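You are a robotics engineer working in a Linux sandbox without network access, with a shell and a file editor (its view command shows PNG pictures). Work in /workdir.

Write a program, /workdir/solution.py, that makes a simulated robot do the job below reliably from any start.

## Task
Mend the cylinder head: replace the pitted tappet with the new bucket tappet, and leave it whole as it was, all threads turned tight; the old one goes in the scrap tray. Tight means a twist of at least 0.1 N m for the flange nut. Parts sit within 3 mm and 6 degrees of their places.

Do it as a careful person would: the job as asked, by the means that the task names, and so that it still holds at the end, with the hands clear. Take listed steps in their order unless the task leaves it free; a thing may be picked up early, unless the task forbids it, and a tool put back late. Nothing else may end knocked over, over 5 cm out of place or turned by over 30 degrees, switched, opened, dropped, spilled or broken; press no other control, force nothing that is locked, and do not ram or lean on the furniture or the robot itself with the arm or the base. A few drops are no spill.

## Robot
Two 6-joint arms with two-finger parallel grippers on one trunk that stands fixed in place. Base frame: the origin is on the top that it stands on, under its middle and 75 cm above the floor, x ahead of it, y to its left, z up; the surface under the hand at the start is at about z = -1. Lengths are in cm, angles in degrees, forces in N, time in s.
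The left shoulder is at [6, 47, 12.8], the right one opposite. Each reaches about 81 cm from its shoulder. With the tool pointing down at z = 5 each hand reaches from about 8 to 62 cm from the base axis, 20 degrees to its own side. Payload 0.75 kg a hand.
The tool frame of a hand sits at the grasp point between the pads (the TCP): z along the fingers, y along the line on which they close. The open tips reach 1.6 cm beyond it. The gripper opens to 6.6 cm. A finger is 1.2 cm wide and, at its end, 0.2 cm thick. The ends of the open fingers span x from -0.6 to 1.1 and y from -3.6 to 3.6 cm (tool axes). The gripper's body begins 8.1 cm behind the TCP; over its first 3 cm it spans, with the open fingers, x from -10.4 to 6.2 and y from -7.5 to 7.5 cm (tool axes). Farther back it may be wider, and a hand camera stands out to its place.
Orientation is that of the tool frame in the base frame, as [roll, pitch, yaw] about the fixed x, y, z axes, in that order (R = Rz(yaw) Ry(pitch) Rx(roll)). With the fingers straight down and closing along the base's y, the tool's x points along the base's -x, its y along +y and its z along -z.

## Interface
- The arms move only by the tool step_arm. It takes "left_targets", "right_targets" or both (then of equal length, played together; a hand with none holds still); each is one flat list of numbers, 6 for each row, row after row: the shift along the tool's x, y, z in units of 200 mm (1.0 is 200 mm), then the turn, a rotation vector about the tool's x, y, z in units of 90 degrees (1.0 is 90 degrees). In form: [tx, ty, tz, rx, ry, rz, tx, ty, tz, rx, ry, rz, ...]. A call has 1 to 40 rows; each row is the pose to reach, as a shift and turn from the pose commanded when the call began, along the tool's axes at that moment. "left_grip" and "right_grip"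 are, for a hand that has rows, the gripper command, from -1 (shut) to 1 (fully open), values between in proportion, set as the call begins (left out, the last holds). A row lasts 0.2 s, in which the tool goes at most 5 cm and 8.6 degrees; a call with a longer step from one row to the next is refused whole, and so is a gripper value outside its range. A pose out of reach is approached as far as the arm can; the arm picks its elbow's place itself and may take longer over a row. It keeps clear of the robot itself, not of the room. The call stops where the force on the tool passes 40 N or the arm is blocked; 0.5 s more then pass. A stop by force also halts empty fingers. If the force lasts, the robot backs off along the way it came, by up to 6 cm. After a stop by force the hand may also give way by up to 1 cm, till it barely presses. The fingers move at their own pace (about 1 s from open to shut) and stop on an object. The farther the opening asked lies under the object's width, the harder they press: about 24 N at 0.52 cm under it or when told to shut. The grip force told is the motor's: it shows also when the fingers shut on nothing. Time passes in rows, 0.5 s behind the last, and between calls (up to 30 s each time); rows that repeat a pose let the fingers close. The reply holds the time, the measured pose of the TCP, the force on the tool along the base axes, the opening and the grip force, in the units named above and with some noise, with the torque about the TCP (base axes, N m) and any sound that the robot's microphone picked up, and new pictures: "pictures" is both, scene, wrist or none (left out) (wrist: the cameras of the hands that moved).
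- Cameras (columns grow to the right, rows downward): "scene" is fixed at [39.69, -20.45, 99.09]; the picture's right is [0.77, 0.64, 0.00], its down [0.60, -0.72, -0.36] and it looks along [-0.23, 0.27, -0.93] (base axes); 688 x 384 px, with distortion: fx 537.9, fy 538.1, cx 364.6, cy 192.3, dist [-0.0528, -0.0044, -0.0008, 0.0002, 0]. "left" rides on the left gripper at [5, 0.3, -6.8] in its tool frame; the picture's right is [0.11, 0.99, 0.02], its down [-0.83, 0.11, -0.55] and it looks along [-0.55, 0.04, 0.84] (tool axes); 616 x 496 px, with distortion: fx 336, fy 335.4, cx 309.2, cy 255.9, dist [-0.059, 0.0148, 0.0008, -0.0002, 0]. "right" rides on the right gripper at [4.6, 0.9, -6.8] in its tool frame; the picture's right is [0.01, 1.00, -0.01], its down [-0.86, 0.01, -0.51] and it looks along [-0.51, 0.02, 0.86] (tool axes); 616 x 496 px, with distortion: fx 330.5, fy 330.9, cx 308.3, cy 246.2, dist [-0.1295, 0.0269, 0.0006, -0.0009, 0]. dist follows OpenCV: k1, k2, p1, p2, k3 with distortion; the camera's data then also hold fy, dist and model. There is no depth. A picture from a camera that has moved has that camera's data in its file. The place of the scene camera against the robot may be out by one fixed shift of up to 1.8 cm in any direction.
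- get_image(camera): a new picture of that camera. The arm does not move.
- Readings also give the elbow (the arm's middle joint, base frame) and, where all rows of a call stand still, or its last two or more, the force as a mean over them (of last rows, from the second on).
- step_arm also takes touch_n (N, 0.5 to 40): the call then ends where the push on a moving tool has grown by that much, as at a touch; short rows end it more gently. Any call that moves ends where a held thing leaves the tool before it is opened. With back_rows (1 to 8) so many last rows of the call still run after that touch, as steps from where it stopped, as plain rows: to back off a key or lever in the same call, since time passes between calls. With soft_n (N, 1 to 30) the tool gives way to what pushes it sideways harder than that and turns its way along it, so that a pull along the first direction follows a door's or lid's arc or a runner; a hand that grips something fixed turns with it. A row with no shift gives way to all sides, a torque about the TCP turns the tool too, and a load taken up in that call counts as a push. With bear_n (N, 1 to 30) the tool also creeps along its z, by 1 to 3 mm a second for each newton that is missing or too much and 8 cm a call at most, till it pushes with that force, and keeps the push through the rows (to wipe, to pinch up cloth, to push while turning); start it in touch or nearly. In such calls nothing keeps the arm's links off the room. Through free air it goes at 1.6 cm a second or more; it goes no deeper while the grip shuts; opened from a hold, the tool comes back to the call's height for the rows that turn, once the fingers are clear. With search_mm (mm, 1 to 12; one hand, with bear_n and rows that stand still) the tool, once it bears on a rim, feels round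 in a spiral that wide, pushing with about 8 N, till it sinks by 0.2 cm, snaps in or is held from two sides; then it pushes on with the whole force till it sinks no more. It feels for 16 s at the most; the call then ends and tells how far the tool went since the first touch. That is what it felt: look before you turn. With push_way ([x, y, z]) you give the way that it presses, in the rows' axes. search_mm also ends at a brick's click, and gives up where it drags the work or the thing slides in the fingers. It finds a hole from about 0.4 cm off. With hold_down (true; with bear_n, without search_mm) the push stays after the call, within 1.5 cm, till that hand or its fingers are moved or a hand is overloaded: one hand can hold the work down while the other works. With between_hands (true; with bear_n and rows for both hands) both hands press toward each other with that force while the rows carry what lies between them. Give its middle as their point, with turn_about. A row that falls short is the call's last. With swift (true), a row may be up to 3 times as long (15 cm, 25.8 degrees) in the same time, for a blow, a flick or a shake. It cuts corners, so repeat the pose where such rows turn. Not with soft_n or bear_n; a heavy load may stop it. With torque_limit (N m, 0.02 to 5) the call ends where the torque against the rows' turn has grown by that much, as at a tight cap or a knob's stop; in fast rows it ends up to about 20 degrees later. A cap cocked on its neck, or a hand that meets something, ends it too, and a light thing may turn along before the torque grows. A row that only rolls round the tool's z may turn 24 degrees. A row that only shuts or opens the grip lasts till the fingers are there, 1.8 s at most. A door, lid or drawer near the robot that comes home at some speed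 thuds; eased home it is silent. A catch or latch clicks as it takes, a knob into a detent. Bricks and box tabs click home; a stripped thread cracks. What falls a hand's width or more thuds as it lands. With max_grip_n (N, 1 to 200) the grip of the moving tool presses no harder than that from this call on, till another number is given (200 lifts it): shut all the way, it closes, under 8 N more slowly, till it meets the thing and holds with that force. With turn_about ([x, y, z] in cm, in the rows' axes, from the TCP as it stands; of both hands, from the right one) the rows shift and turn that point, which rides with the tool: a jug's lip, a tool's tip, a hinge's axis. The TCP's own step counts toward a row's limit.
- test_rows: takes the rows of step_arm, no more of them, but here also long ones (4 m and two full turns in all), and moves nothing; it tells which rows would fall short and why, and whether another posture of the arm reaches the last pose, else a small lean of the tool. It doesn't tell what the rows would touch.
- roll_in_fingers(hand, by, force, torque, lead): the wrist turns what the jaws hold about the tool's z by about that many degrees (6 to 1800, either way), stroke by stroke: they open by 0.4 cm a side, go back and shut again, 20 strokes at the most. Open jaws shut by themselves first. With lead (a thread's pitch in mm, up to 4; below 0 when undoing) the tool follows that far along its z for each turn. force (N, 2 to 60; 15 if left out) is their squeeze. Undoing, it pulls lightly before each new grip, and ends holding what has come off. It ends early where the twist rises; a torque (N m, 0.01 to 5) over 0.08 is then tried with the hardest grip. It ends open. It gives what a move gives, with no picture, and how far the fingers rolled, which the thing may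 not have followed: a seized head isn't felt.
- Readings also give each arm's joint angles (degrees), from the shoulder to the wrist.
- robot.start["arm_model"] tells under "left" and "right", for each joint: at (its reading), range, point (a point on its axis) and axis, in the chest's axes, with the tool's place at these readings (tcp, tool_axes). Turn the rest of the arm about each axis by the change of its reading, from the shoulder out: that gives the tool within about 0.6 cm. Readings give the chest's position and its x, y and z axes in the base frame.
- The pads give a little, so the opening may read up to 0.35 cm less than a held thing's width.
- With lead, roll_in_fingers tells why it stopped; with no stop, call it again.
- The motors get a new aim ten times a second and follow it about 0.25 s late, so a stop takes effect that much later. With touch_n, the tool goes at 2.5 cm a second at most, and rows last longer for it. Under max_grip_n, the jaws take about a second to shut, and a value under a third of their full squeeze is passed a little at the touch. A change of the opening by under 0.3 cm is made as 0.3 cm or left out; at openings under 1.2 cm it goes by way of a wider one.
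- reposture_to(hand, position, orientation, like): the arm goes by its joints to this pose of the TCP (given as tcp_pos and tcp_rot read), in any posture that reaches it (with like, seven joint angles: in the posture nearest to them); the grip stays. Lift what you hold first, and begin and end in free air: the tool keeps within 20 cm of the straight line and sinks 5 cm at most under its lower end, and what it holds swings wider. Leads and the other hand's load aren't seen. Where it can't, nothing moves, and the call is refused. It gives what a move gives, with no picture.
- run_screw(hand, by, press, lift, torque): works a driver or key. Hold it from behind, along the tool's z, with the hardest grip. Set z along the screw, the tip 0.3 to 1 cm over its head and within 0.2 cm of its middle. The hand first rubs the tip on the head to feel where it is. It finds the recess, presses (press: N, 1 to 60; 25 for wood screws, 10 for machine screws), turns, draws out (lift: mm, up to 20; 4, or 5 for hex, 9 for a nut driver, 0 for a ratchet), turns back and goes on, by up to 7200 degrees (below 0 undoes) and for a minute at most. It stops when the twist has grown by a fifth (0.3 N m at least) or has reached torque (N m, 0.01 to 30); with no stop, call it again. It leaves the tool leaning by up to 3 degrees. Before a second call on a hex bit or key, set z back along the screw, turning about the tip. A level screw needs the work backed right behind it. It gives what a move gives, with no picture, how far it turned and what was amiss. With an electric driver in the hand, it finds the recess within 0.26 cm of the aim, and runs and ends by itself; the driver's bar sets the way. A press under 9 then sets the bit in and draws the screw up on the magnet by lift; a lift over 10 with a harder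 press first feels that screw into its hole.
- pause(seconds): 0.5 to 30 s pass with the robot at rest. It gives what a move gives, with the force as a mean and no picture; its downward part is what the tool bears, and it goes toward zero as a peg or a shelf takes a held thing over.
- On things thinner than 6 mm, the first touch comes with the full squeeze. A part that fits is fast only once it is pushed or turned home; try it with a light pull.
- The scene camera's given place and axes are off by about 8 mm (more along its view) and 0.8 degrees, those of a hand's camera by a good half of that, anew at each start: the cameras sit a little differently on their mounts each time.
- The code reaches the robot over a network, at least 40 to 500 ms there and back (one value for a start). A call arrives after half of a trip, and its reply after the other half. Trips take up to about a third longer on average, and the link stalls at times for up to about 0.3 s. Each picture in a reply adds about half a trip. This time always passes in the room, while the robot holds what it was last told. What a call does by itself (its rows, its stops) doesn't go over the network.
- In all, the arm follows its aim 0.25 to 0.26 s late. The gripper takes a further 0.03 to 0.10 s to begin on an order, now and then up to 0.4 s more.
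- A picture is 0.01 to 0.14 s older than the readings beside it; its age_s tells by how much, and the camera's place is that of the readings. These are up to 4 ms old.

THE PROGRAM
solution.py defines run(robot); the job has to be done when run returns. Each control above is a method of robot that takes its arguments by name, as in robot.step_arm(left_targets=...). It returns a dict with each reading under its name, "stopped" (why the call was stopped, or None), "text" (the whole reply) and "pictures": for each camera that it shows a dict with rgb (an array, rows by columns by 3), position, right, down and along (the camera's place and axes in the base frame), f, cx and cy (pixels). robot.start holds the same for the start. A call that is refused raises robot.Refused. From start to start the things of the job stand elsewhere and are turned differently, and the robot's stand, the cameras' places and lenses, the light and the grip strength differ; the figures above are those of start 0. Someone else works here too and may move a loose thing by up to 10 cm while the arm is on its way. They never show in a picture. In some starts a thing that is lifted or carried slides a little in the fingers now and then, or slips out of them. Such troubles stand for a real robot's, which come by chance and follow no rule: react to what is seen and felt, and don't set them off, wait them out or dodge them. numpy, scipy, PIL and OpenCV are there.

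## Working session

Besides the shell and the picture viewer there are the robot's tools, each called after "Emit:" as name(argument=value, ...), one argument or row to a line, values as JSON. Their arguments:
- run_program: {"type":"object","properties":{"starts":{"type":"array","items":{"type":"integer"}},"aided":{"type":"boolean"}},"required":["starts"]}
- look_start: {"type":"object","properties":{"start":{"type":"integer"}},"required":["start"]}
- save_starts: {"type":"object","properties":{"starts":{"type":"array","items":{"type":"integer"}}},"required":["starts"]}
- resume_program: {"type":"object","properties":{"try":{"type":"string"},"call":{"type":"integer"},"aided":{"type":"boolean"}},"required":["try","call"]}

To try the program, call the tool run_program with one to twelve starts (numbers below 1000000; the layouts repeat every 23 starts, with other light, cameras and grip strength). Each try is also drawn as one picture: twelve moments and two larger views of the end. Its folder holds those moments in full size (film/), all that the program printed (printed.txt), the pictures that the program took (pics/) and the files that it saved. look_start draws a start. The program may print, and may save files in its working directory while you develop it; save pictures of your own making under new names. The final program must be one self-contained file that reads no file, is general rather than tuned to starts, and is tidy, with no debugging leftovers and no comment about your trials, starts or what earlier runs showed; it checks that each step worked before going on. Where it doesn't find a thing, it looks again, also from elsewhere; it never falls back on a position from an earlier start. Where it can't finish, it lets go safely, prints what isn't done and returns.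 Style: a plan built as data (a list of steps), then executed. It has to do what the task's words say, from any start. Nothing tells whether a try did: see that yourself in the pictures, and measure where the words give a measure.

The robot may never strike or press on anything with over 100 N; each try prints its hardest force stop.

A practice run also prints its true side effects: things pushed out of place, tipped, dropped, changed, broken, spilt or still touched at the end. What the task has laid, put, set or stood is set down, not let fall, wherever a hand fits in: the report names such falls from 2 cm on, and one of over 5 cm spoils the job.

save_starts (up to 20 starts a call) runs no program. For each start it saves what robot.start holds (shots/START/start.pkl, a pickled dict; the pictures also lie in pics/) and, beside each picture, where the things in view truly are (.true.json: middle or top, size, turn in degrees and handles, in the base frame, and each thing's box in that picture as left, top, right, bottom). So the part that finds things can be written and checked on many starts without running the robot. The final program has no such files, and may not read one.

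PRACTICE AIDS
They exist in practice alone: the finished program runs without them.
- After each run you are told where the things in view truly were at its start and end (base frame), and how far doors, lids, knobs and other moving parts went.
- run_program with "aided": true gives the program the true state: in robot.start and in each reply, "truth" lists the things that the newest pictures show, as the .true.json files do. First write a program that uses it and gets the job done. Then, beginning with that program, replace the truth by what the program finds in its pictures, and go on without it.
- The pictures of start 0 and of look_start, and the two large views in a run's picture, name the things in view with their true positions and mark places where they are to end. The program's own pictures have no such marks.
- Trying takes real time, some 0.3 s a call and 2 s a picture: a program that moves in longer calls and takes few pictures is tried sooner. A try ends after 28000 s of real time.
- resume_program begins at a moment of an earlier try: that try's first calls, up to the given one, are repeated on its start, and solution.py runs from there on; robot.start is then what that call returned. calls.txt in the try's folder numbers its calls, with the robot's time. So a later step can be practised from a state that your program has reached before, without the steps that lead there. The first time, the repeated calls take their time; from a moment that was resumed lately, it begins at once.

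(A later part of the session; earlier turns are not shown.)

```bash
cd /workdir && cat src/40_head.py src/45_shapes.py
```

```text
# ---------------------------------------------------------------------------------------------------- the head

# The head's proportions: origin in the middle of its deck, x along the camshaft. Its size is measured anew.
HOLES = grid([-11.9, -5.853, 5.853, 11.9], [-4.194, 4.194], [0]).reshape(-1, 3)
HOLE_RADIUS = 0.535
DECK_HEIGHT = 9.19
RIM = np.array([13.88, 6.05, 0.82])
SEATS = [-10.435, -6.733, -1.854, 1.854, 6.733, 10.435]
BEARINGS = [-4.29, 4.29]
STUD_SPAN, STUD_TOP = 2.14, 5.31
TAPPET_TOP, AXIS_HEIGHT, CAP_TOP, NUT_TOP = 1.06, 2.575, 4.41, 5.63


class Head:
    """Where the cylinder head stands and how large it is."""

    def __init__(self, position, yaw, size=1.0):
        self.position, self.yaw, self.size = np.array(position, float), yaw, size
        self.axes = turn("z", yaw)

    def at(self, *point):
        return self.position + self.size * np.asarray(point if len(point) > 1 else point[0], float) @ self.axes.T

    def local(self, points):
        return (np.asarray(points) - self.position) @ self.axes / self.size

    @property
    def bench(self):
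        return self.position[2] - DECK_HEIGHT * self.size

    def covers(self, points, margin=0.0):
        return (np.abs(self.local(points))[..., :2] < RIM[:2] + margin).all(axis=-1)

    def hides(self, points, eye):
        """Whether the head's body stands between points and an eye."""
        start = self.local(points)
        way = self.local(eye) - start + 1e-9
        parts = np.sort([([*-RIM[:2], -DECK_HEIGHT - 1] - start) / way, ([*RIM[:2], -0.1] - start) / way], axis=0)
        return np.maximum(parts[0].max(axis=-1), 0) < parts[1].min(axis=-1)


def spot_head(view, deck):
    """The head as its pattern of holes shows it, or None."""
    pixels = dark_discs(view, deck, HOLE_RADIUS)
    if len(pixels) < 5:
        return None
    spots, model = view.on_level(pixels[:14], deck) @ [1, 1j, 0], HOLES @ [1, 1j, 0]
    guesses = []
    for (a, b), (i, j) in product(combinations(spots, 2), permutations(model, 2)):
        gain = (a - b) / (i - j)
        if abs(abs(gain) - 1) < 0.22 and gain.imag >= 0:
            gaps = np.abs((a + gain * (model - i))[:, None] - spots).min(axis=1)
            guesses.append((np.maximum(0, 1 - gaps ** 2).sum(), a - gain * i, gain))
    score, origin, gain = max(guesses, key=lambda guess: guess[0], default=(0, 0, 0))
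    return Head([origin.real, origin.imag, deck], np.degrees(np.angle(gain)), abs(gain)) if score > 4.2 else None


def match_holes(view, head, slack):
    """Which holes the view shows, and their pixels; slack is how far the camera's pose may be out."""
    pixels = dark_discs(view, head.position[2], HOLE_RADIUS * head.size)
    if not len(pixels):
        return np.zeros(0, int), pixels
    offsets = view.on_level(pixels, head.position[2]) - head.at(HOLES)[:, None]
    shifts = [shift for shift in offsets.reshape(-1, 3) if norm(shift) < slack] or [np.zeros(3)]
    gaps = max((norm(offsets - shift, axis=2) for shift in shifts),
               key=lambda gaps: np.maximum(0, 0.5 * slack - gaps.min(axis=1)).sum())
    holes = np.nonzero(gaps.min(axis=1) < 0.5 * slack)[0]
    return holes, pixels[gaps.argmin(axis=1)[holes]]


def fit_fingers(arm, views):
    """Find the open fingertips in the mean of several views; gives their residuals for a camera mount."""
    picture = {"rgb": np.mean([view.colour for view in views], axis=0), "f": views[0].focal[0],
               "fy": views[0].focal[1], "cx": views[0].centre[0], "cy": views[0].centre[1], "dist": views[0].lens,
               **dict(zip(("right", "down", "along", "position"), arm.told_eye[:3].T))}
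    view = View(picture)
    points, tangents = finger_edges(views[0].opening)
    normals = view.outline(points, tangents)[1]
    across, deep = np.arange(-1.5, 1.51, 0.1), np.arange(-1.8, 1.81, 0.2)
    shifts = grid(across, across, deep).reshape(-1, 3)
    trial = view.project(points - (shifts @ view.pose[:3, :3].T)[:, None])
    soft = np.log(cv2.GaussianBlur(view.grey, (0, 0), 1.5) + 10)
    contrast = (view.sample(trial + 3 * normals, soft) - view.sample(trial - 3 * normals, soft)).mean(axis=1)
    mount = np.r_[shifts[contrast.argmax()], np.zeros(3)]

    def residuals(values):
        return ((view.project(points, view.pose @ nudge(values)) - edge) * normals).sum(axis=1)[strength > 4] / 0.4

    for reach in (5, 2):
        pixels, normals = view.outline(points, tangents, view.pose @ nudge(mount))
        edge, strength = view.edges(pixels, normals, reach, 1)
        mount = adjust(residuals, Calibration.MOUNT_SPREAD, mount)
    if np.sum(np.abs(residuals(mount)) < 2) < 0.7 * len(points):
        raise Trouble(f"the {arm.side} camera does not show its fingertips")
    return mount, residuals


class Calibration:
    """Fits the head, the arms' joint offsets and the cameras' mounts to all sightings of holes and fingers."""
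    MOUNT_SPREAD = [0.4, 0.4, 0.6, 0.4, 0.4, 0.4]
    JOINT_SPREAD = [1.5, 0.6, 0.6, 3.0, 2.0, 3.0]

    def __init__(self, head):
        self.first = head
        self.values = np.zeros(5)
        self.arms, self.fingers, self.sightings = [], [], []

    def add_arm(self, arm, views):
        mount, residuals = fit_fingers(arm, views)
        self.arms.append(arm)
        self.fingers.append(residuals)
        self.values = np.r_[self.values, np.zeros(6), mount]
        arm.eye = arm.told_eye @ nudge(mount)

    def head(self, values):
        return Head(self.first.position + values[:3], self.first.yaw + values[3], 1 + values[4])

    def residuals(self, values):
        holes = self.head(values).at(HOLES)
        own = values[5:].reshape(-1, 2, 6)
        errors = [fingers(mount) for fingers, (_, mount) in zip(self.fingers, own)]
        for view, seen, pixels in self.sightings:
            bias, mount = own[self.arms.index(view.arm)]
            pose = view.arm.chain.pose(view.joints + np.radians(bias)) @ view.arm.told_eye @ nudge(mount)
            errors.append((view.project(holes[seen], pose) - pixels).ravel() / 0.4)
        return np.concatenate(errors)

    def solve(self):
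        spread = [5, 5, 2, 10, 0.03] + (self.JOINT_SPREAD + self.MOUNT_SPREAD) * len(self.arms)
        self.values = adjust(self.residuals, spread, self.values)
        for arm, (bias, mount) in zip(self.arms, self.values[5:].reshape(-1, 2, 6)):
            arm.bias, arm.eye, arm.fix = np.radians(bias), arm.told_eye @ nudge(mount), np.eye(4)
        return self.head(self.values)


# ---------------------------------------------------------------------------------------------------- loose parts

class Shape:
    """The form of a part, made of convex prisms; its origin is in the middle of its top face."""

    def __init__(self, size):
        self.size = size
        self.points, self.tangents, self.faces = np.zeros((0, 3)), np.zeros((0, 3)), np.zeros((0, 2, 3))
        self.solids = []

    def edge(self, points, tangents, faces=np.zeros((2, 3))):
        """Add an edge; one between two given faces of a round side shows only where it is the outline."""
        self.points, self.tangents = np.r_[self.points, self.size * points], np.r_[self.tangents, tangents]
        self.faces = np.r_[self.faces, np.broadcast_to(faces, (len(points), 2, 3))]
        return self

    def ring(self, points):
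        return self.edge(points, unit(np.roll(points, -1, axis=0) - np.roll(points, 1, axis=0)))

    def prism(self, corners, reach, spacing):
        reach = np.array(reach, float)
        sides = unit(np.cross(np.roll(corners, -1, axis=0) - corners, reach))
        sides *= np.sign(sides[0] @ (corners[0] - corners.mean(axis=0)))
        normals = np.r_[sides, [-unit(reach), unit(reach)]]
        self.solids.append((normals, self.size * (normals * np.r_[corners, corners[:1], corners[:1] + reach]).sum(1)))
        rounded = len(corners) > 8
        for end in (corners, corners + reach):
            self.ring(end) if rounded else self.edge(*polyline(np.r_[end, end[:1]], spacing))
        for k, corner in enumerate(corners if norm(reach) > 0.5 else []):
            self.edge(*polyline([corner, corner + reach], spacing), sides[[k - 1, k]] * rounded)
        return self

    def seen(self, pose, view):
        """The edge points and tangents, in the part's own axes, that the part does not itself hide from a view."""
        sight = carry(inv(pose), view.pose[:3, 3]) - self.points
        index = np.nonzero(np.einsum("nkj,nj->nk", self.faces, sight).prod(axis=1) <= 0)[0]
        for normals, offsets in self.solids:
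            rate = sight[index] @ normals.T + 1e-9
            part = (offsets - 0.02 - self.points[index] @ normals.T) / rate
            index = index[np.where(rate > 0, part, 1).min(axis=1) <= np.where(rate < 0, part, 0).max(axis=1)]
        return self.points[index], self.tangents[index]


def edge_scores(view, maps, shape, pose, shifts):
    """How well the edges of a shape, moved by each of the shifts, agree with a view."""
    points, tangents = shape.seen(pose, view)
    points = carry(pose, points)
    normals = view.outline(points, tangents @ pose[:3, :3].T)[1]
    direction = np.round(bearing(normals.T) / 15).astype(int) % 12
    pixels = view.project(points + shifts[:, None])
    shown = view.shows(pixels)
    column, row = np.moveaxis(np.round(pixels).astype(int) * shown[..., None], -1, 0)
    return (maps[direction, row, column] * shown).sum(axis=1) / np.maximum(shown.sum(axis=1), 0.6 * len(points))


def search(views, shape, poses, spots, allowed, tolerance=0.0):
    """Likely poses of a part, best first: it lies in one of the poses, moved to one of a grid of spots."""
    step = norm(spots[1, 0] - spots[0, 0])
    flat = spots.reshape(-1, 3)
    tiles = np.unique(np.floor((flat - flat[0]) / 5) @ [1000, 1, 0], return_inverse=True)[1]
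    total, best, kinds = np.zeros(spots.shape[:2]), np.zeros(len(flat)), np.zeros(len(flat), int)
    for view in views:
        distance = view.pose[2, 3] - flat[0, 2]
        maps = view.edge_maps(int(np.clip(0.7 * step * view.focal[0] / distance, 2, 4)))
        pixels = view.project(flat + poses[0][:3, 3])
        shown = view.shows(pixels) & allowed(flat + poses[0][:3, 3], view)
        busy = shown & (view.sample(pixels, cv2.blur(maps.max(axis=0) ** 2, (81, 81))) > 0.04)
        scores = np.zeros((len(poses), len(flat)))
        for tile in np.unique(tiles[busy]):
            index = np.nonzero(busy & (tiles == tile))[0]
            middle = flat[index].mean(axis=0)
            scores[:, index] = [edge_scores(view, maps, shape, shifted(pose, middle), flat[index] - middle)
                                for pose in poses]
        kinds, best = np.where(scores.max(axis=0) > best, scores.argmax(axis=0), kinds), np.maximum(best, scores.max(0))
        near = ndimage.maximum_filter(scores.max(axis=0).reshape(total.shape), 2 * round(tolerance / step) + 1)
        total += shown.reshape(total.shape) * np.maximum(near - 0.55, -0.15)
    peaks = (total == ndimage.maximum_filter(total, round(1.5 / step))) & (total > 0)
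    labels, count = ndimage.label(peaks)
    places = ndimage.maximum_position(best, labels.ravel(), range(1, count + 1)) if count else []
    found = [(total.flat[place[0]], shifted(poses[kinds[place]], flat[place])) for place in places]
    return sorted(found, key=lambda item: -item[0])


def fit_shape(view, shape, pose, spread, axes=np.eye(3)):
    """Draw a pose onto a view's edges and tell how well it agrees; spread is how far it may shift and turn."""
    def moved(values):
        return pivot @ nudge(values) @ inv(pivot) @ pose

    pivot, values = frame(pose[:3, 3], axes), np.zeros(6)
    for reach in (4, 2, 1.5):
        points, tangents = shape.seen(moved(values), view)
        pixels, normals = view.outline(carry(moved(values), points), tangents @ moved(values)[:3, :3].T)
        edge, strength = view.edges(pixels, normals, reach)
        weight = view.shows(pixels) * strength / (strength + 8) / (0.2 + 0.15 * reach)
        values = adjust(lambda v: ((view.project(carry(moved(v), points)) - edge) * normals).sum(axis=1) * weight,
                        spread, values, rounds=2)
    return moved(values), edge_scores(view, view.edge_maps(1), shape, moved(values), np.zeros((1, 3)))[0]


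def best_match(view, shape, poses, shifts, penalty=0.0):
    """The one of all poses, each moved by each shift, that agrees best with a view."""
    maps = view.edge_maps(3)
    scores = np.array([edge_scores(view, maps, shape, pose, shifts) for pose in poses]) - penalty
    pose, shift = np.unravel_index(scores.argmax(), scores.shape)
    return shifted(poses[pose], shifts[shift])


def nut_shape(size):
    hexagon = Shape(size).prism(0.74 * circle(6), [0, 0, -1.08], 0.25).ring(0.415 * circle(12))
    return hexagon.prism(0.835 * circle(28) - 1.08 * UP, [0, 0, -0.14], 0.25)


def cap_shape(size):
    corners = np.array([[1, 1, 0], [-1, 1, 0], [-1, -1, 0], [1, -1, 0]]) * [0.816, 2.96, 0]
    block = Shape(size).prism(corners, [0, 0, -1.73], 0.3)
    return block.ring(0.43 * circle(14) + [0, STUD_SPAN, 0]).ring(0.43 * circle(14) - [0, STUD_SPAN, 0])


def tappet_shape(size):
    return Shape(size).prism(1.45 * circle(40), [0, 0, -2.53], 0.5)


def shaft_shape(size):
    """The camshaft with its origin on the axis between the bearings and its flange toward -x."""
    ring, fine, along = circle(24)[:, ::-1], circle(360)[:, ::-1], np.array([1.0, 0, 0])
    shape = Shape(size)
    for radius, start, end in ((1.06, -14.52, 12.6), (1.86, -15.77, -14.52), (1.38, -5.56, -5.28), (1.38, 5.28, 5.56)):
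        shape.prism(radius * ring + start * along, (end - start) * along, 0.3)
    for seat, angle in zip(SEATS, (-120, 0, 120) * 2):
        support = np.maximum(1.44, 0.6 + 1.6 * fine @ turn("x", angle) @ UP)
        lobe = ring / (ring @ fine.T / support).max(axis=1, keepdims=True)
        shape.prism(lobe + (seat - 0.663) * along, 1.326 * along, 0.4)
    return shape


@dataclass(frozen=True)
class Kind:
    """How parts of one kind are built and handled."""
    form: object
    block: tuple    # half length, half width, rounding and top of an upright block round it
    height: float   # of its origin above the bench
    period: int     # the turn after which it is gripped alike
    width: float    # between the fingers
    opening: float  # of the fingers as they come down beside it
    depth: float    # of the fingertips under its origin
    aside: float    # of its origin along the tool's x
    entry: float    # how far above its place it first meets the head


NUT = Kind(nut_shape, (0, 0, 0.85, 0), 1.22, 60, 1.28, 2.5, 0.7, 0.0, 0.9)
CAP = Kind(cap_shape, (0.82, 2.96, 0, 0), 1.73, 180, 5.92, OPEN, 1.2, 0.3, 2.63)
TAPPET = Kind(tappet_shape, (0, 0, 1.45, 0), 2.53, 15, 2.9, 4.1, 0.78, 0.3, 1.47)
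SHAFT = Kind(shaft_shape, (13.8, 0, 2.0, 2.2), 1.6, 180, 2.12, 4.4, 0.8, 0.3, 1.0)


class Part:
    """A loose part: where it belongs and where it was last known to be."""

    def __init__(self, name, kind, size, home):
        self.name, self.kind, self.size, self.shape = name, kind, size, kind.form(size)
        self.home = self.pose = home
        self.state = FITTED
        self.home_hold = None

    @property
    def position(self):
        return self.pose[:3, 3]

    @property
    def height(self):
        return self.kind.height * self.size

    @property
    def round(self):
        return self.kind.period < 180

    def holds(self, leans):
        """Poses of the tool that grip the upright part, in the part's axes, and their leans."""
        holds = [(down(yaw, lean), TIP - self.kind.depth + 0.004 * abs(lean), lean)
                 for lean in leans for yaw in range(0, 360, self.kind.period)]
        return (np.array([frame(-axes @ [self.kind.aside, 0, along], axes) for axes, along, _ in holds]),
                np.array([lean for _, _, lean in holds]))

    def fitting_holds(self):
        """The holds with which it can be put in its place."""
        yaws = range(0, 360, self.kind.period) if self.round else [0]
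        return np.array([frame(axes=turn("z", yaw)) @ self.home_hold for yaw in yaws])

    def distance(self, points):
        local = (points - self.position) @ turn("z", yaw_of(self.pose))
        return block_distance(local, self.size * np.r_[0, 0, self.kind.block])
```

```bash
cd /workdir && cat src/50_bench.py src/60_job.py dev/harness.py
```

```text
# ---------------------------------------------------------------------------------------------------- the bench

TRAY = np.array([6.1, 4.8, 2.4])
TRAY_FLOOR = 0.4
# The head's fixed features as upright blocks: middle, half length, half width, rounding, top.
HEAD_BLOCKS = np.array([(0, 0, 13.9, 6.05, 0.5, 0)]
                       + [(0, y, 13.5, 0, 0.4, RIM[2]) for y in (-5.65, 5.65)]
                       + [(x, 0, 0, 5.65, 0.4, RIM[2]) for x in (-13.47, 13.47)]
                       + [(x, 0, 0.82, 2.96, 0, 2.68) for x in BEARINGS]
                       + [(x, y, 0, 0, 0.4, STUD_TOP) for x in BEARINGS for y in (-STUD_SPAN, STUD_SPAN)])


def tint(colour):
    """Hue and saturation as the angle and size of a complex number."""
    return colour @ np.exp(2j * np.pi * np.arange(3) / 3).astype(np.complex64) / (colour.max(axis=-1) + 10)


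def hand_points(opening):
    """Points on a hand, in tool axes."""
    points = []
    for back in (0, 0.8, 1.6, 2.6, 3.6, 4.8, 6, 7.5, 9):
        across = np.linspace(-0.15 - 0.35 * min(back, 5.5), 0.85 + 0.2 * min(back, 5.5), 3)
        outward = opening / 2 + np.linspace(0, 0.17 + 0.45 * back, 3)
        points.append(grid(across, np.r_[outward, -outward], [TIP - back]))
    points.append(grid([-3.5, 0, 3.5], np.linspace(-7.5, 7.5, 7), [-8.1, -11]))
    points.append(grid([-10.4, -8, -5.5], [-2.6, 0, 2.6], [-8.1, -11.5, -15]))
    points.append(grid([4, 6.2], [-1.5, 0.3, 2.1], [-6.2, -9]))
    points += [4 * circle(8) - back * UP for back in (15, 20)]
    return np.vstack([part.reshape(-1, 3) for part in points])


def block_distance(points, block):
    beyond = np.abs(points[..., :2] - block[:2]) - block[2:4]
    aside = norm(np.maximum(beyond, 0), axis=-1) + np.minimum(beyond.max(axis=-1), 0) - block[4]
    above = points[..., 2] - block[5]
    return np.hypot(np.maximum(aside, 0), np.maximum(above, 0)) + np.minimum(np.maximum(aside, above), 0)


def rod_distance(points, start, end, radius):
    way = np.subtract(end, start)
    part = np.clip((points - start) @ way / (way @ way), 0, 1)
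    return norm(points - start - part[..., None] * way, axis=-1) - radius


class Bench:
    """A map of the bench in cells of 1 cm: where it is bare, and how tall things elsewhere can be at the most."""

    def __init__(self, head, views):
        self.head = head
        self.cells = grid(np.arange(-30, 61), np.arange(-65, 66), [head.bench])[:, :, 0]
        self.tallest, self.votes = np.full(self.cells.shape[:2], 28.0), np.zeros(self.cells.shape[:2])
        self.balance, self.wood = {}, {}
        for arm in {view.arm for view in views}:
            self.learn_colours(arm, [view for view in views if view.arm is arm])
        for view in views:
            self.vote(view)
        for view in views:
            self.carve(view)

    def shown(self, points, view):
        return view.shows(view.project(points)) & ~self.head.hides(points, view.pose[:3, 3])

    def learn_colours(self, arm, views):
        """A camera's white balance from the head's grey rim, and the commonest clear colour around the head."""
        def colours(points):
            return np.vstack([view.sample(view.project(points[self.shown(points, view)]), view.colour) for view in views])

        rim = colours(self.head.at(grid(np.arange(-12, 12.1, 0.5), [-5.65, 5.65], [RIM[2]]).reshape(-1, 3))) + 1
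        rim = rim[rim.max(axis=1) <= max(245, np.percentile(rim.max(axis=1), 25))]
        self.balance[arm] = np.median(rim.mean(axis=1, keepdims=True) / rim, axis=0)
        around = grid(np.arange(-26, 26.1, 0.5), np.arange(-18, 18.1, 0.5), [-DECK_HEIGHT]).reshape(-1, 3)
        tints = tint(colours(self.head.at(around)) * self.balance[arm])
        tints = tints[(np.abs(tints) > 0.15) & (np.angle(tints) > 0.15)]
        tints = tints[::len(tints) // 1500 + 1]
        near = np.abs(tints[:, None] - tints) < 0.07
        self.wood[arm] = tints[near[near.sum(axis=1).argmax()]].mean()

    def tints(self, view):
        return tint(cv2.GaussianBlur(view.colour, (0, 0), 1.0) * self.balance[view.arm])

    def bare_pixels(self, view):
        ratio = self.tints(view) / self.wood[view.arm]
        glare = view.colour.max(axis=2) > 245
        return ((np.angle(ratio) > -0.22) & (np.angle(ratio) < 0.25 + 0.3 * glare) & (np.abs(ratio) > 0.62)
                & (np.abs(ratio) < 1.45) & (view.grey > 30)).astype(np.uint8)

    def vote(self, view, weight=1.0):
        steep = self.shown(self.cells, view) * np.maximum(0, unit(view.pose[:3, 3] - self.cells)[..., 2] - 0.4) ** 3
        self.votes += weight * steep * (2.0 * view.sample(view.project(self.cells), self.bare_pixels(view)) - 1)

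    @property
    def bare(self):
        patches = ndimage.label(ndimage.binary_opening(self.votes > 0, np.ones((3, 3))))[0]
        return (np.bincount(patches.ravel())[patches] > 250) & (patches > 0)

    def carve(self, view):
        """Every ray that ends on bare bench has passed through free air."""
        bare, eye = cv2.erode(self.bare_pixels(view), np.ones((5, 5))), view.pose[:3, 3]
        for height in np.arange(0, eye[2] - self.head.bench - 2, 1.5):
            ends = eye + (self.cells + height * UP - eye) / (1 - height / (eye[2] - self.head.bench))
            free = self.shown(ends, view) & (view.sample(view.project(ends), bare) > 0) & (self.read(self.bare, ends) > 0)
            self.tallest[free] = np.minimum(self.tallest[free], height)

    def still_bare(self, view, point, part):
        """Whether the bench around a point looks bare, as far as a held part lets it be seen; if not, note that."""
        near = norm((self.cells - point) * FLAT, axis=-1) < norm(part.kind.block[:3]) + 1.2
        cover = np.zeros(view.grey.shape, np.uint8)
        cv2.fillConvexPoly(cover, cv2.convexHull(view.project(carry(part.pose, part.shape.points)).astype(np.int32)), 1)
        pixels = view.project(self.cells[near])
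        pixels = pixels[view.shows(pixels) & (view.sample(pixels, cv2.dilate(cover, np.ones((21, 21)))) == 0)]
        covered = np.sum(view.sample(pixels, self.bare_pixels(view)) == 0) > 1 + 0.2 * len(pixels)
        trace("  still_bare", len(pixels), np.sum(view.sample(pixels, self.bare_pixels(view)) == 0))
        self.votes[near & covered] = -1
        return not covered

    def read(self, field, points):
        index = np.moveaxis((points - self.cells[0, 0])[..., :2], -1, 0)
        return ndimage.map_coordinates(field.astype(float), index, order=1, mode="nearest")

    def room(self, points):
        """How far points are from anything but bare bench, and from the bench's edge or something large."""
        bare = self.bare
        large = ndimage.binary_opening(~bare & ~self.head.covers(self.cells, 3), np.ones((11, 11)))
        return [self.read(ndimage.distance_transform_edt(free), points) for free in (bare, ~large)]

    def openness(self, points):
        """The share of bare bench around points."""
        return self.read(ndimage.uniform_filter(self.bare.astype(float), 11), points)

    def doubt(self, points):
        """How deep points lie in space that no camera has seen to be free, apart from around the head and the mast."""
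        known = self.head.covers(self.cells, 4) | (norm(self.cells[..., :2] - [-2, 0], axis=-1) < 10)
        tallest = np.where(known, np.minimum(self.tallest, 3), ndimage.median_filter(self.tallest, 3))
        height = self.read(tallest, points)
        return np.maximum(0, height - np.maximum(points[..., 2] - self.head.bench, 0))

    def distance(self, points):
        """How far points are from the head, the mast and the bench."""
        local = self.head.local(points)
        return np.min([self.head.size * block_distance(local, block) for block in HEAD_BLOCKS]
                      + [block_distance(points, np.array([0, 0, 0, 0, 5.7, 8.5])),
                         rod_distance(points, [0, 0, 10], [-17, 0, 55], 3.3), points[..., 2] - self.head.bench], axis=0)

    def find_tray(self, views):
        """The middle of the red tray's floor, or None."""
        cells = grid(np.arange(-25, 55, 0.5), np.arange(-55, 55, 0.5), [self.head.bench])[:, :, 0]
        votes, seen = np.zeros(cells.shape[:2]), np.zeros(cells.shape[:2])
        for view in views:
            tints, wood = self.tints(view), self.wood[view.arm]
            red = ((tints.real > 0.45) & (np.abs(tints - 0.68) < 0.8 * np.abs(tints - wood))).astype(np.uint8)
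            levels = np.array([cells + TRAY_FLOOR * UP, cells + TRAY[2] * UP])
            shown = self.shown(levels, view).all(axis=0)
            votes += shown * (1.5 * view.sample(view.project(levels), red).all(axis=0) - 0.5)
            seen += shown
        evidence = np.clip(2 * votes / np.maximum(seen, 1), -1, 1)
        offsets = grid(np.arange(-8, 8.1, 0.5), np.arange(-8, 8.1, 0.5), [0])[:, :, 0]
        boxes = [(np.abs(offsets @ turn("z", yaw)) <= TRAY).all(axis=-1) for yaw in range(0, 180, 10)]
        match = np.max([cv2.filter2D(evidence, -1, box / box.sum()) for box in boxes], axis=0)
        return cells[match > match.max() - 0.01].mean(axis=0) + TRAY_FLOOR * UP if match.max() > 0.3 else None


# ---------------------------------------------------------------------------------------------------- getting about

class Workplace:
    """What is known of the bench, and how the hands see it and get about over it."""

    def __init__(self, robot):
        self.arms = [Arm(robot, "right"), Arm(robot, "left")]
        self.head = self.bench = self.calibration = self.busy = None
        self.views, self.parts = [], {}

    @staticmethod
    def home(arm):
        return frame([24, 36 * arm.sign, 28], down())

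    def look(self, arm):
        """The hand's present view, with the arm's pose corrected by the holes that it shows."""
        if arm.view is None:
            arm.stay(look=True)
        view, arm.fix = arm.view, np.eye(4)
        arm.place_view(view)
        seen, pixels = match_holes(view, self.head, 0.8) if self.head.covers(arm.position, 2) else ([], [])
        if len(seen):
            holes, tool = self.head.at(HOLES[seen]), view.tool
            change = adjust(lambda v: (view.project(holes, tool @ nudge(v) @ arm.eye) - pixels).ravel() / 0.25,
                            [0.08] * 3 + [0.12] * 3, rounds=2)
            arm.fix = tool @ nudge(change) @ inv(tool)
            arm.place_view(view, arm.fix)
            trace("  look", arm.side, seen, change)
        trace_view(view)
        return view

    def glance(self, arm, pose):
        arm.move(pose, look=True)
        self.views.append(arm.view)
        return arm.view

    def find_head(self, arm):
        for x, y, yaw in ((17, 5, 0), (15, 0, 0), (22, 8, 20), (14, 12, -20), (25, 2, 0), (12, 4, 0)):
            head = spot_head(self.glance(arm, frame([x, y * arm.sign, 26], down(yaw * arm.sign, 12))), DECK_HEIGHT - 0.5)
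            if head:
                return head
        raise Trouble("the cylinder head was not found")

    def calibrate(self, arm):
        """Look over an arm's side of the bench, then at the head from all sides."""
        for x, y, lean in ((24, 27, 22), (14, 25, 22), (4, 25, 22), (16, 18, 12)):
            self.glance(arm, frame([x, y * arm.sign, 29], down(0, lean)))
        rough = self.find_head(arm)
        self.calibration = self.calibration or Calibration(rough)
        self.calibration.sightings.append((arm.view, *match_holes(arm.view, rough, 2.0)))
        self.calibration.add_arm(arm, [view for view in self.views if view.arm is arm])
        self.head = self.calibration.solve()
        for along, across, height, yaw in ((4, 3, 12, 0), (3, 0, 14, 80), (3, 1, 13, 35), (0, 1, 13, -35),
                                           (1, 0, 14, -80), (9, 2, 11, 0)):
            spot = self.head.position + [across, along * arm.sign, height]
            reach = (spot - arm.base) * FLAT
            view = self.glance(arm, frame(spot - unit(reach) * max(0, norm(reach) - 50), down(yaw * arm.sign)))
            self.calibration.sightings.append((view, *match_holes(view, self.head, 1.6)))
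            self.head = self.calibration.solve()
        arm.move(frame(arm.position + 4 * UP, down()))
        arm.move(self.home(arm))
        for view in self.views:
            view.arm.place_view(view)

    def hand_cloud(self, arm, poses, opening):
        points = hand_points(opening)
        wanted = 0.15 + 0.08 * (TIP - points[:, 2])
        if arm.load:
            load = carry(arm.in_hand, arm.load.shape.points[::len(arm.load.shape.points) // 60])
            points, wanted = np.r_[points, load], np.r_[wanted, np.full(len(load), -0.3)]
        return np.einsum("nij,kj->nki", poses[:, :3, :3], points) + poses[:, None, :3, 3], wanted

    def risks(self, arm, poses, opening, margin=0.0, spare=None):
        """For each pose, the risk from known things (1 at a touch or a limit of the arm) and from unseen ones."""
        points, wanted = self.hand_cloud(arm, poses, opening)
        gaps = [self.bench.distance(points)]
        gaps += [part.distance(points) for part in self.parts.values()
                 if part not in (spare, arm.load) and part.state != LOST]
        for other in self.arms:
            gaps.append(rod_distance(points, other.base * FLAT, other.base, 7.5))
            if other is not arm:
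                gaps.append(rod_distance(points, *carry(other.pose, [[0, 0, -9], [0, 0, -20]]), 10))
        checked = wanted + margin > 0
        near = np.maximum(0, 1 - np.min(gaps, axis=0)[:, checked] / (wanted + margin)[checked]).max(axis=1)
        unseen = np.minimum(self.bench.doubt(points) / 4, 1)
        return arm.chain.strain(poses) + near ** 2, 0.4 * unseen.mean(axis=1) + 0.12 * unseen.max(axis=1)

    def cheapest(self, arm, poses, opening, extra=0.0, margin=0.0, spare=None):
        """The least cost among poses, made of their risks and an extra cost, and which pose has it."""
        extra = np.broadcast_to(extra, len(poses))
        least = extra + arm.chain.strain(poses)
        order, best = np.argsort(least), (np.inf, 0)
        for batch in np.array_split(order, len(order) // 100 + 1):
            if least[batch[0]] >= best[0]:
                break
            costs = extra[batch] + sum(self.risks(arm, poses[batch], opening, margin, spare))
            best = min(best, (costs.min(), batch[costs.argmin()]))
        return best

    def route(self, arm, goal, opening):
        """The lowest clear way to a pose: up, round the shoulder, down."""
        start, best = arm.pose, (np.inf, [])
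        if norm((goal - start)[:2, 3]) < 0.7 and askew(goal, start) < 6:
            return straight(start, goal, 2.0)
        floor = max(start[2, 3], goal[2, 3])
        for effort, rise, pull in sorted((0.008 * rise + 0.004 * pull, rise, pull)
                                         for rise in (0, 1.5, 3, 5, 7.5, 10, 13, 16, 20) for pull in (0, 5, 10, 16)):
            if effort >= best[0]:
                break
            level = arm.arc(goal, floor + rise, pull)
            up, descent = straight(start, level[0], 2.0)[:-1], straight(level[-1], goal, 2.0)
            known, unseen = self.risks(arm, np.array(up + level + descent), opening, 1.6)
            cost = effort + known[len(up):-len(descent)].max() + 0.15 * unseen.sum()
            best = min(best, (cost, up + level[:1] + level + level[-1:] + descent), key=lambda way: way[0])
        trace("  route", arm.side, goal[:3, 3], yaw_of(goal), "cost", best[0], "top", max(p[2, 3] for p in best[1]), len(best[1]))
        return best[1]

    def travel(self, arm, goal, grip=None, look=False):
        """Bring a hand to a pose in free air, after the other hand has made way."""
        if self.busy not in (None, arm) and not self.busy.load:
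            self.travel(self.busy, self.home(self.busy))
        self.busy = arm
        if not self.head.covers(goal[:3, 3], 2):
            arm.fix = np.eye(4)
        for _ in range(4):
            reply = arm.follow(self.route(arm, goal, max(arm.opening, grip or 0)), grip=grip, look=look)
            if norm(goal[:3, 3] - arm.position) < 1.5:
                return
            trace("  SHORT", goal[:3, 3] - arm.position, reply["stopped"])
            if reply["stopped"]:
                arm.move(shifted(arm.pose, 2 * UP))
        raise Trouble(f"the {arm.side} hand does not get where it should")

    def look_at(self, arm, point, distance, unlike=()):
        """A view of a point from about that far, and from another side than the given views."""
        sight = arm.eye[:3, 3] + distance * arm.eye[:3, :3] @ unit(np.array([0, -0.15, 1]))
        poses = np.array([frame(point - down(yaw, lean) @ sight, down(yaw, lean))
                          for yaw in range(0, 360, 20) for lean in (20, 10, 0, -12, -24)])
        eyes = (poses @ arm.eye)[:, :3, 3]
        extra = 0.3 * (1 - unit(eyes - point)[:, 2]) + 2.0 * self.head.hides(point, eyes)
        extra += sum(0.3 * (between(unit(eyes - point), unit(view.pose[:3, 3] - point)) < 25) for view in unlike)
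        cost, index = self.cheapest(arm, poses, OPEN, extra, margin=1.0)
        if cost > 1.6:
            return None
        self.travel(arm, poses[index], grip=None if arm.load else OPEN, look=True)
        return self.look(arm)



# ---- development harness
import pickle, os, time, sys, types, traceback
np.set_printoptions(precision=2, suppress=True, linewidth=200, legacy='1.25')
_CALLS=[0]; _LOG=[]
def trace(*a):
    with open('trace.txt','a') as f: print(f'[{_CALLS[0]}]',*[round(float(x),2) if isinstance(x,(float,np.floating)) else x for x in a],file=f)
class Counting:
    def __init__(s,robot): s.r=robot; s.start=robot.start; s.Refused=robot.Refused
    def __getattr__(s,name):
        f=getattr(s.r,name)
        def g(**k):
            try: r=f(**k)
            except s.r.Refused as e:
                trace('REFUSED',name,e); raise
            _CALLS[0]+=1
            h=k.get('hand') or ('left' if 'left_targets' in k else 'right')
            _LOG.append((_CALLS[0],name,k,{a:b for a,b in r.items() if a!='pictures'}))
            with open('raw.txt','a') as o:
                print(_CALLS[0],name,h,{a:(round(b,2) if isinstance(b,float) else b) for a,b in k.items() if 'targets' not in a},r.get('clock'),*[r.get(f'{h}_{n}') for n in('tcp_pos','tcp_rot','contact_force','torque','opening','grasp_force')],r.get('stopped'),
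                  [l for l in r['text'].split('\n') if not l.startswith(('left_','right_','clock','chest','left joints allow','right joints allow'))],file=o)
            return r
        return g
class _P(pickle.Pickler):
    def persistent_id(s,o):
        if isinstance(o,Counting): return 'robot'
        if isinstance(o,Kind): return 'g:'+[n for n in('NUT','CAP','TAPPET','SHAFT') if globals()[n] is o][0]
        if isinstance(o,types.FunctionType) and '<locals>' in o.__qualname__: return 'none'
        if isinstance(o,(type,types.FunctionType)) and globals().get(o.__name__) is o and o.__module__==View.__module__: return 'g:'+o.__name__
        if isinstance(o,np.ndarray) and o.dtype==np.float32 and o.size>100000 and o.ndim>=2 and o.min()>=0 and 20<o.max()<=255.1 and o.shape[2:] in((),(3,)): return ('im',cv2.imencode('.png',np.round(o).astype(np.uint8))[1].tobytes())
class _U(pickle.Unpickler):
    robot=None
    def persistent_load(s,k):
        if isinstance(k,tuple): return cv2.imdecode(np.frombuffer(k[1],np.uint8),-1).astype(np.float32)
        return s.robot if k=='robot' else None if k=='none' else globals()[k[2:]]
def save_state(job,name=None):
    with open(name or f'state_{_CALLS[0]}.pkl','wb') as f: _P(f).dump((job,_CALLS[0]))
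def load_state(path,robot=None):
    u=_U(open(path,'rb')); u.robot=robot; job,_CALLS[0]=u.load(); return job
def truth(reply,name,near=None):
    t=reply.get('truth') or []
    if isinstance(t,dict): t=t.get('things',[])
    t=[x for x in t if x['name']==name]
    if near is not None: t=sorted(t,key=lambda x:norm(np.array(x['centre'])-near))[:1]
    return [(x['centre'],x['yaw'],x.get('tilt')) for x in t]
def dump_log():
    pickle.dump(_LOG,open('log.pkl','wb'))

_VIEWS=[]; _JOB=[None]; _TRUE={}
_NAMES={'nut':'flange nut','fir':'cam bearing cap','sec':'cam bearing cap','cam':'camshaft','new':'bucket tappet','pit':'pitted tappet'}
def trace_job(job): _JOB[0]=job
def trace_view(v):
    a=v.arm; _VIEWS.append((_CALLS[0],a.side,v.pose,v.tool,v.opening,a.eye,a.load and a.load.name,a.in_hand,{n:(p.pose,p.state) for n,p in _JOB[0].parts.items()}))
def trace_survey(job):
    T={}
    for l in _LOG:
        for t in l[3].get('truth') or []:
            if 'centre' in t: T[t['name'],tuple(t['centre'])]=t
    h=job.head; trace('head',h.position,h.yaw,h.size,'main',job.main.side,'tray',job.tray)
    taps=np.array([t['centre'] for t in T.values() if 'tappet' in t['name'] and t['centre'][2]>5])
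    if len(taps):
        caps=np.array([t['centre'] for t in T.values() if 'cap' in t['name']]); nuts=np.array([t['centre'] for t in T.values() if 'nut' in t['name']])
        P=np.r_[taps,caps,nuts]; L=h.local(P); M=np.array([[x,0] for x in SEATS+BEARINGS]+[[b,y] for b in BEARINGS for y in(-STUD_SPAN,STUD_SPAN)])
        m=M[norm(L[:,None,:2]-M,axis=2).argmin(1)]@[1,1j]; g,o=np.polyfit(m,P[:,:2]@[1,1j],1)
        z=np.mean([taps[:,2].mean()-(TAPPET_TOP-1.265)*h.size,caps[:,2].mean()-(CAP_TOP-.865)*h.size])
        _TRUE['T']=frame(h.position,h.axes)@inv(frame([o.real,o.imag,z],turn('z',np.degrees(np.angle(g)))))
        trace('true shaft yaw',[t['yaw'] for t in T.values() if t['name']=='camshaft'],'true size',abs(g))
    save_state(job,'survey.pkl')
def trace_part(tag,job,view,part,pose,*more):
    h=job.head; c=carry(pose,np.array([-1.585,0,.17])*part.size if part.kind is SHAFT else -part.height/2*UP); out=[]
    if h.covers(c): out=['home',h.axes.T@(pose-part.home)[:3,3]]
    else: out=['at',c]
    out+=['tilt',round(between(pose[:3,2],UP),1)]
    if 'T' in _TRUE:
        t=truth(view.arm.reply,_NAMES[part.name[:3]],carry(inv(_TRUE['T']),c))
        if t:
            e=view.tool[:3,:3].T@(c-carry(_TRUE['T'],t[0][0])); dy=wrap(yaw_of(pose)-t[0][1]-yaw_of(_TRUE['T'])-30*(part.kind is NUT),60 if part.kind is NUT else 360)
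            out+=['ERR',e,round(dy) if part.kind is not TAPPET else '','ttilt',t[0][2]]
    trace(tag,part.name,*out,*more)
_run=run
def run(robot):
    robot=Counting(robot)
    try: _run(robot)
    except Exception: trace('CRASH',traceback.format_exc()); print(traceback.format_exc()[-300:])
    finally:
        dump_log(); pickle.dump(_VIEWS,open('views.pkl','wb')); trace('END cpu',time.process_time())
```

```bash
cd /workdir && cat src/70_hands.py
```

```text
# ---------------------------------------------------------------------------------------------------- handling

class Hands(Workplace):
    """Finding, taking, carrying and seating parts."""
    LEANS = (0, -10, 10, -20, 20, -32, 32)
    CLEAR_MATCH = 0.5

    def sight(self, view, part, near, reach):
        """The pose of a resting part if a view shows it near a pose, else None."""
        turns = {NUT: range(-24, 25, 12), TAPPET: [0]}.get(part.kind, range(-6, 7, 3))
        steps = np.arange(-reach, reach + 0.01, 0.15)
        pose = best_match(view, part.shape, [frame(near[:3, 3], turn("z", yaw) @ near[:3, :3]) for yaw in turns],
                          grid(steps, steps, [0]).reshape(-1, 3))
        pose, score = fit_shape(view, part.shape, pose, [1, 1, 0.05, 0.01, 0.01, 10])
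        trace_part("  sight", self, view, part, pose, "score", score, "moved", pose[:3, 3] - near[:3, 3])
        return pose if score > self.CLEAR_MATCH else None

    def candidates(self, views, part, middle, reach):
        """Where on the bench the views suggest that a part stands, best first."""
        steps = [np.arange(-limit, limit, 0.3) for limit in np.broadcast_to(reach, 2)]
        spots = grid(steps[0] + middle[0], steps[1] + middle[1], [self.head.bench])[:, :, 0]
        turns = {NUT: range(0, 60, 20), TAPPET: [0]}.get(part.kind, range(-90, 90, 6))
        poses = [frame(part.height * UP, turn("z", yaw_of(part.pose) + yaw)) for yaw in turns]
        found = search(views, part.shape, poses, spots, self.bench.shown, 0.6 * (len(views) > 1))
        taken, poses = [other.position for other in self.parts.values() if other.state == LOOSE and other is not part], []
        for score, pose in found:
            if self.bench.openness(pose[None, :3, 3])[0] > 0.15 and all(norm(pose[:3, 3] - spot) > 1.5 for spot in taken):
                taken.append(pose[:3, 3])
                poses.append(pose)
                trace("  candidate", part.name, score, pose[:3, 3]) if len(poses) < 4 else None
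        return poses

    def confirm(self, part, poses):
        """Take a closer look at likely poses until one proves to be the part."""
        for pose in poses:
            arm = min((arm for arm in self.arms if not arm.load), key=lambda arm: norm(arm.base - pose[:3, 3]))
            view = self.look_at(arm, pose[:3, 3], 15) or self.look_at(arm, pose[:3, 3], 24)
            pose = view and self.sight(view, part, pose, 1.5)
            if pose is not None:
                part.pose, part.state = pose, LOOSE
                return True
        return False

    def find(self, part):
        """Search the bench around the place where a part was last known to be."""
        part.state = LOST
        middle = np.r_[part.position[:2], self.head.bench + 1]
        for point in middle + np.r_[np.zeros((1, 3)), 11 * circle(5), 24 * circle(8)]:
            if self.bench.openness(point[None])[0] < 0.25:
                continue
            arm = min((arm for arm in self.arms if not arm.load), key=lambda arm: norm(arm.base - point))
            view = self.look_at(arm, point, 27)
            if view and self.confirm(part, self.candidates([view], part, point, 18)[:2]):
                return
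        raise Trouble(f"the {part.name} was not found")

    def check_hold(self, arm):
        """See how the part lies in the fingers now."""
        part, view = arm.load, self.look(arm)
        view.fingers = np.zeros_like(view.fingers)
        last, axes = view.tool @ arm.in_hand, view.tool[:3, :3]
        pad = view.tool @ frame([0.3, 0, TIP - 0.5])
        tilts = np.arange(-30, 31, 2 if part.kind is SHAFT else 6)
        slides = grid(np.arange(-0.9, 0.91, 0.15), [0], np.arange(-0.6, 1.21, 0.15)).reshape(-1, 3)
        pose = best_match(view, part.shape, [pad @ frame(axes=turn("y", tilt)) @ inv(pad) @ last for tilt in tilts],
                          slides @ axes.T, 0.002 * np.abs(tilts)[:, None] + 0.08 * norm(slides, axis=1))
        pose, score = fit_shape(view, part.shape, pose, [0.2, 0.05, 0.1, 1, 3, 1], axes)
        trace_part("  hold", self, view, part, pose, "score", score, "slid", axes.T @ (pose - last)[:3, 3], np.degrees(axes.T @ rotation_vector(pose[:3, :3] @ last[:3, :3].T)))
        if score > self.CLEAR_MATCH:
            arm.in_hand = inv(view.tool) @ pose
        part.pose = view.tool @ arm.in_hand

    def close_on(self, arm, part):
        arm.stay(grip=0, look=True)
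        self.look(arm)
        if abs(arm.opening + 0.1 - part.kind.width * part.size) > 0.3:
            arm.stay(2, grip=part.kind.opening)
            arm.move(shifted(arm.pose, 3 * UP), 1.0)
            raise Trouble(f"the fingers did not close on the {part.name}")
        self.note_load(arm, part)

    def note_load(self, arm, part):
        """The pads have drawn the part to the middle and square to them."""
        in_hand = inv(arm.pose) @ part.pose
        normal = in_hand[:3, :3] @ unit(in_hand[1, :3] * (FLAT if part.round else [0, 1, 0]))
        arm.in_hand = frame(in_hand[:3, 3] * [1, 0, 1], rotation(np.cross(normal, [0, 1, 0])) @ in_hand[:3, :3])
        if part.kind is NUT:
            arm.in_hand = arm.in_hand @ frame(axes=turn("z", wrap(yaw_of(inv(arm.in_hand)), 60)))
        arm.load, arm.held_width, part.state = part, arm.opening, HELD
        self.check_hold(arm)

    def let_go(self, arm):
        """Open the fingers, ease the push and rise."""
        part, arm.load = arm.load, None
        part.state = LOOSE
        arm.move(arm.pose, grip=part.kind.opening)
        arm.move(shifted(arm.pose, 3.5 * UP), 1.0, look=True)

    def take_out(self, arm, part):
        """Grip a part in its place on the head and lift it clear."""
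        holds, leans = part.holds((0, -5, 5, -10, 10, -16, -22))
        cost, index = self.cheapest(arm, part.pose @ holds, part.kind.opening, 0.01 * np.abs(leans), spare=part)
        part.home_hold, goal = holds[index], part.pose @ holds[index]
        trace(" take_out", part.name, "cost", cost, "yaw", yaw_of(goal), "lean", leans[index])
        above = shifted(goal, (part.kind.depth + part.kind.block[3] + 0.7) * UP)
        self.travel(arm, shifted(above, max(0, self.head.at(0, 0, 8.2)[2] - above[2, 3]) * UP), part.kind.opening, True)
        self.look(arm)
        if arm.position[2] > above[2, 3] + 1.5:
            arm.settle(frame([*goal[:2, 3], arm.position[2]], goal[:3, :3]), 0.2, 1.0)
            arm.move(above, 1.0, look=True)
            self.look(arm)
        arm.settle(above, 0.12, 0.3)
        arm.move(goal, 0.4)
        arm.settle(goal, 0.15, 0.2, 2)
        self.close_on(arm, part)
        arm.move(shifted(arm.pose, (part.kind.entry + 1.2) * UP), 0.3)

    def pick(self, arm, part, hold):
        """Pick a part off the bench; False if it turns out to lie otherwise than was thought."""
        for height, reach in ((4.0, 1.5), (part.kind.depth + 0.8, 0.45)):
            before = part.pose
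            self.travel(arm, shifted(part.pose @ hold, height * UP), part.kind.opening, True)
            pose = self.sight(self.look(arm), part, part.pose, reach)
            if pose is None:
                part.state = LOST
                return False
            part.pose = pose
            if askew(pose, before) > 15 and not part.round:
                return False
        goal = part.pose @ hold
        arm.settle(shifted(goal, height * UP), 0.1, 0.3)
        arm.move(goal, 0.4)
        arm.settle(goal, 0.12, 0.17, 3)
        self.close_on(arm, part)
        arm.move(shifted(arm.pose, 2 * UP), 0.7)
        return True

    def fetch(self, part, arms, holds, extra=0.0, limit=1.3):
        """Find a loose part and pick it up in the easiest way; gives the arm, or None if no way is easy enough."""
        for _ in range(6):
            if part.state == LOST:
                self.find(part)
            cost, index, arm = min(((*self.cheapest(arm, part.pose @ holds, part.kind.opening, extra, spare=part), arm)
                                    for arm in arms if not arm.load), key=lambda choice: choice[0])
            trace(" fetch", part.name, arm.side, "cost", cost, "yaw", yaw_of(part.pose @ holds[index]), holds[index][2, 2])
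            if cost > limit:
                return None
            if self.pick(arm, part, holds[index]):
                return arm
        raise Trouble(f"the {part.name} does not stay where it was seen")

    def take_anyhow(self, part, arms):
        holds, leans = part.holds(self.LEANS)
        arm = self.holder(part) or self.fetch(part, arms, holds, 0.008 * np.abs(leans), 2.0)
        if arm is None:
            raise Trouble(f"the {part.name} lies out of reach")
        return arm

    def holder(self, part):
        return next((arm for arm in self.arms if arm.load is part), None)

    def free_place(self, arm, taker):
        """A pose for the held part on bare bench, where the given arm can take it again."""
        part = arm.load
        spots = self.bench.cells[::2, ::2].reshape(-1, 3)
        room, edge = self.bench.room(spots)
        for other in self.parts.values():
            if other.state == LOOSE:
                room = np.minimum(room, other.distance(spots))
        room = room - norm(part.kind.block[:3])
        cost = (0.06 * np.maximum(0, 3.5 - room) ** 2 + 0.025 * np.maximum(0, 10 - edge)
                + 0.004 * norm((spots - self.head.position) * FLAT, axis=1))
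        spots, cost = spots[room > 0.8] + part.height * UP, cost[room > 0.8]
        if not len(spots):
            raise Trouble("there is no room on the bench")
        if taker is not arm:
            cost += taker.chain.strain(np.array([frame(spot, down(bearing(spot - taker.base))) for spot in spots]))
        yaws = yaw_of(part.pose) + np.arange(0, 360, 30)
        poses = np.array([frame(spot, turn("z", yaw)) for spot in spots for yaw in yaws])
        cost = (cost[:, None] + 0.0003 * np.abs(wrap(yaws - yaws[0]))).ravel()
        if not part.round:
            cost += taker.chain.strain(poses @ part.home_hold)
        cost, index = self.cheapest(arm, poses @ inv(arm.in_hand), part.kind.opening, cost)
        trace(" free_place", part.name, poses[index][:3, 3], "cost", cost)
        return poses[index]

    def press(self, arm, goal, pace=0.25, look=False):
        """Push down a little beyond a pose; tells how far above it the tool stays."""
        arm.move(shifted(goal, -0.45 * UP), pace, pressing=True, look=look)
        trace("  press", arm.position - goal[:3, 3], arm.reading("contact_force"), arm.reply["stopped"])
        return arm.position[2] - goal[2, 3]

    def set_down(self, arm, pose):
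        """Lower the held part until it stands, and let go."""
        part = arm.load
        goal = pose @ inv(arm.in_hand)
        self.travel(arm, shifted(goal, UP))
        for lower in (0, 0.45, 0.9):
            if self.press(arm, shifted(goal, -lower * UP)) > -0.22:
                break
        standing = frame(part.position, turn("z", yaw_of(part.pose)))
        self.let_go(arm)
        pose = self.sight(self.look(arm), part, standing, 0.6)
        part.pose, part.state = (standing, LOST) if pose is None else (pose, LOOSE)

    def park(self, arm, taker):
        """Stand the held part on a free place, after a look that the place is still free."""
        for _ in range(4):
            pose = self.free_place(arm, taker)
            self.travel(arm, shifted(pose @ inv(arm.in_hand), 7 * UP), look=True)
            if self.bench.still_bare(self.look(arm), pose[:3, 3], arm.load):
                break
        self.check_hold(arm)
        self.set_down(arm, pose)

    def take_for_fitting(self, arm, part):
        """Get a part into the hand as it must be held to go in its place, by way of a better place if need be."""
        if self.holder(part) is arm and min(askew(hold, inv(arm.in_hand)) for hold in part.fitting_holds()) < 12:
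            return
        for limit in (0.9, 1.3, 1.6):
            if not self.holder(part) and self.fetch(part, [arm], part.fitting_holds(), limit=limit):
                return
            self.park(self.take_anyhow(part, self.arms), arm)
        raise Trouble(f"the {part.name} cannot be gripped for fitting")

    def home_goal(self, arm, yaw=None):
        """The tool's pose that puts the held part in its place; a round part may go in at any turn."""
        part = arm.load
        goal = part.home @ inv(arm.in_hand)
        if not part.round:
            return goal
        yaw = yaw_of(part.home @ part.home_hold) if yaw is None else yaw
        return part.home @ frame(axes=turn("z", yaw - yaw_of(goal))) @ inv(arm.in_hand)

    def hover(self, arm, within, yaw=None, aside=np.zeros(3)):
        """Bring the held part to just above its place; aside keeps it off a neighbour on its way down."""
        part = arm.load
        low = (part.kind.entry * part.size + 0.5) * UP
        high = (self.head.at(0, 0, STUD_TOP + 1.5)[2] + part.height - part.home[2, 3]) * UP
        if norm((part.position - part.home[:3, 3])[:2]) > 0.7:
            self.travel(arm, shifted(self.home_goal(arm, yaw), high + aside), look=True)
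            self.check_hold(arm)
            if askew(self.home_goal(arm), part.home @ part.home_hold) > 12:
                raise Trouble(f"the {part.name} has turned in the fingers")
            arm.settle(shifted(self.home_goal(arm, yaw), high + aside), 0.2, 0.6)
        arm.move(shifted(self.home_goal(arm, yaw), low + aside / 2), 0.8, look=True)
        self.check_hold(arm)
        arm.settle(shifted(self.home_goal(arm, yaw), low), within, 0.25, 8)
        trace("  hover", part.name, arm.position - self.home_goal(arm, yaw)[:3, 3] - low, askew(arm.pose, self.home_goal(arm, yaw)))

    def seat(self, arm, aside=np.zeros(3)):
        """Lower the held part into its place, feeling for the way in where it does not go by itself."""
        part = arm.load
        entry = part.kind.entry * part.size
        for attempt in range(6):
            self.hover(arm, 0.06, aside=aside * (attempt == 0))
            goal = self.home_goal(arm)
            if self.press(arm, shifted(goal, (entry - 0.6) * UP), 0.2) > 0.05:
                self.check_hold(arm)
                arm.stay(2, bear_n=6, search_mm=3)
                trace("  searched", arm.position - goal[:3, 3], arm.reply["stopped"])
                if arm.position[2] - goal[2, 3] > entry - 0.55:
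                    continue
            for height in np.arange(0, entry - 0.6, 0.8)[::-1]:
                if height < arm.position[2] - goal[2, 3] and self.press(arm, shifted(goal, height * UP)) > 0.25:
                    break
            self.check_hold(arm)
            if part.position[2] - part.home[2, 3] < 0.45:
                self.let_go(arm)
                return
        arm.move(shifted(arm.pose, (entry + 1) * UP), 0.5)
        raise Trouble(f"the {part.name} does not go into its place")
```

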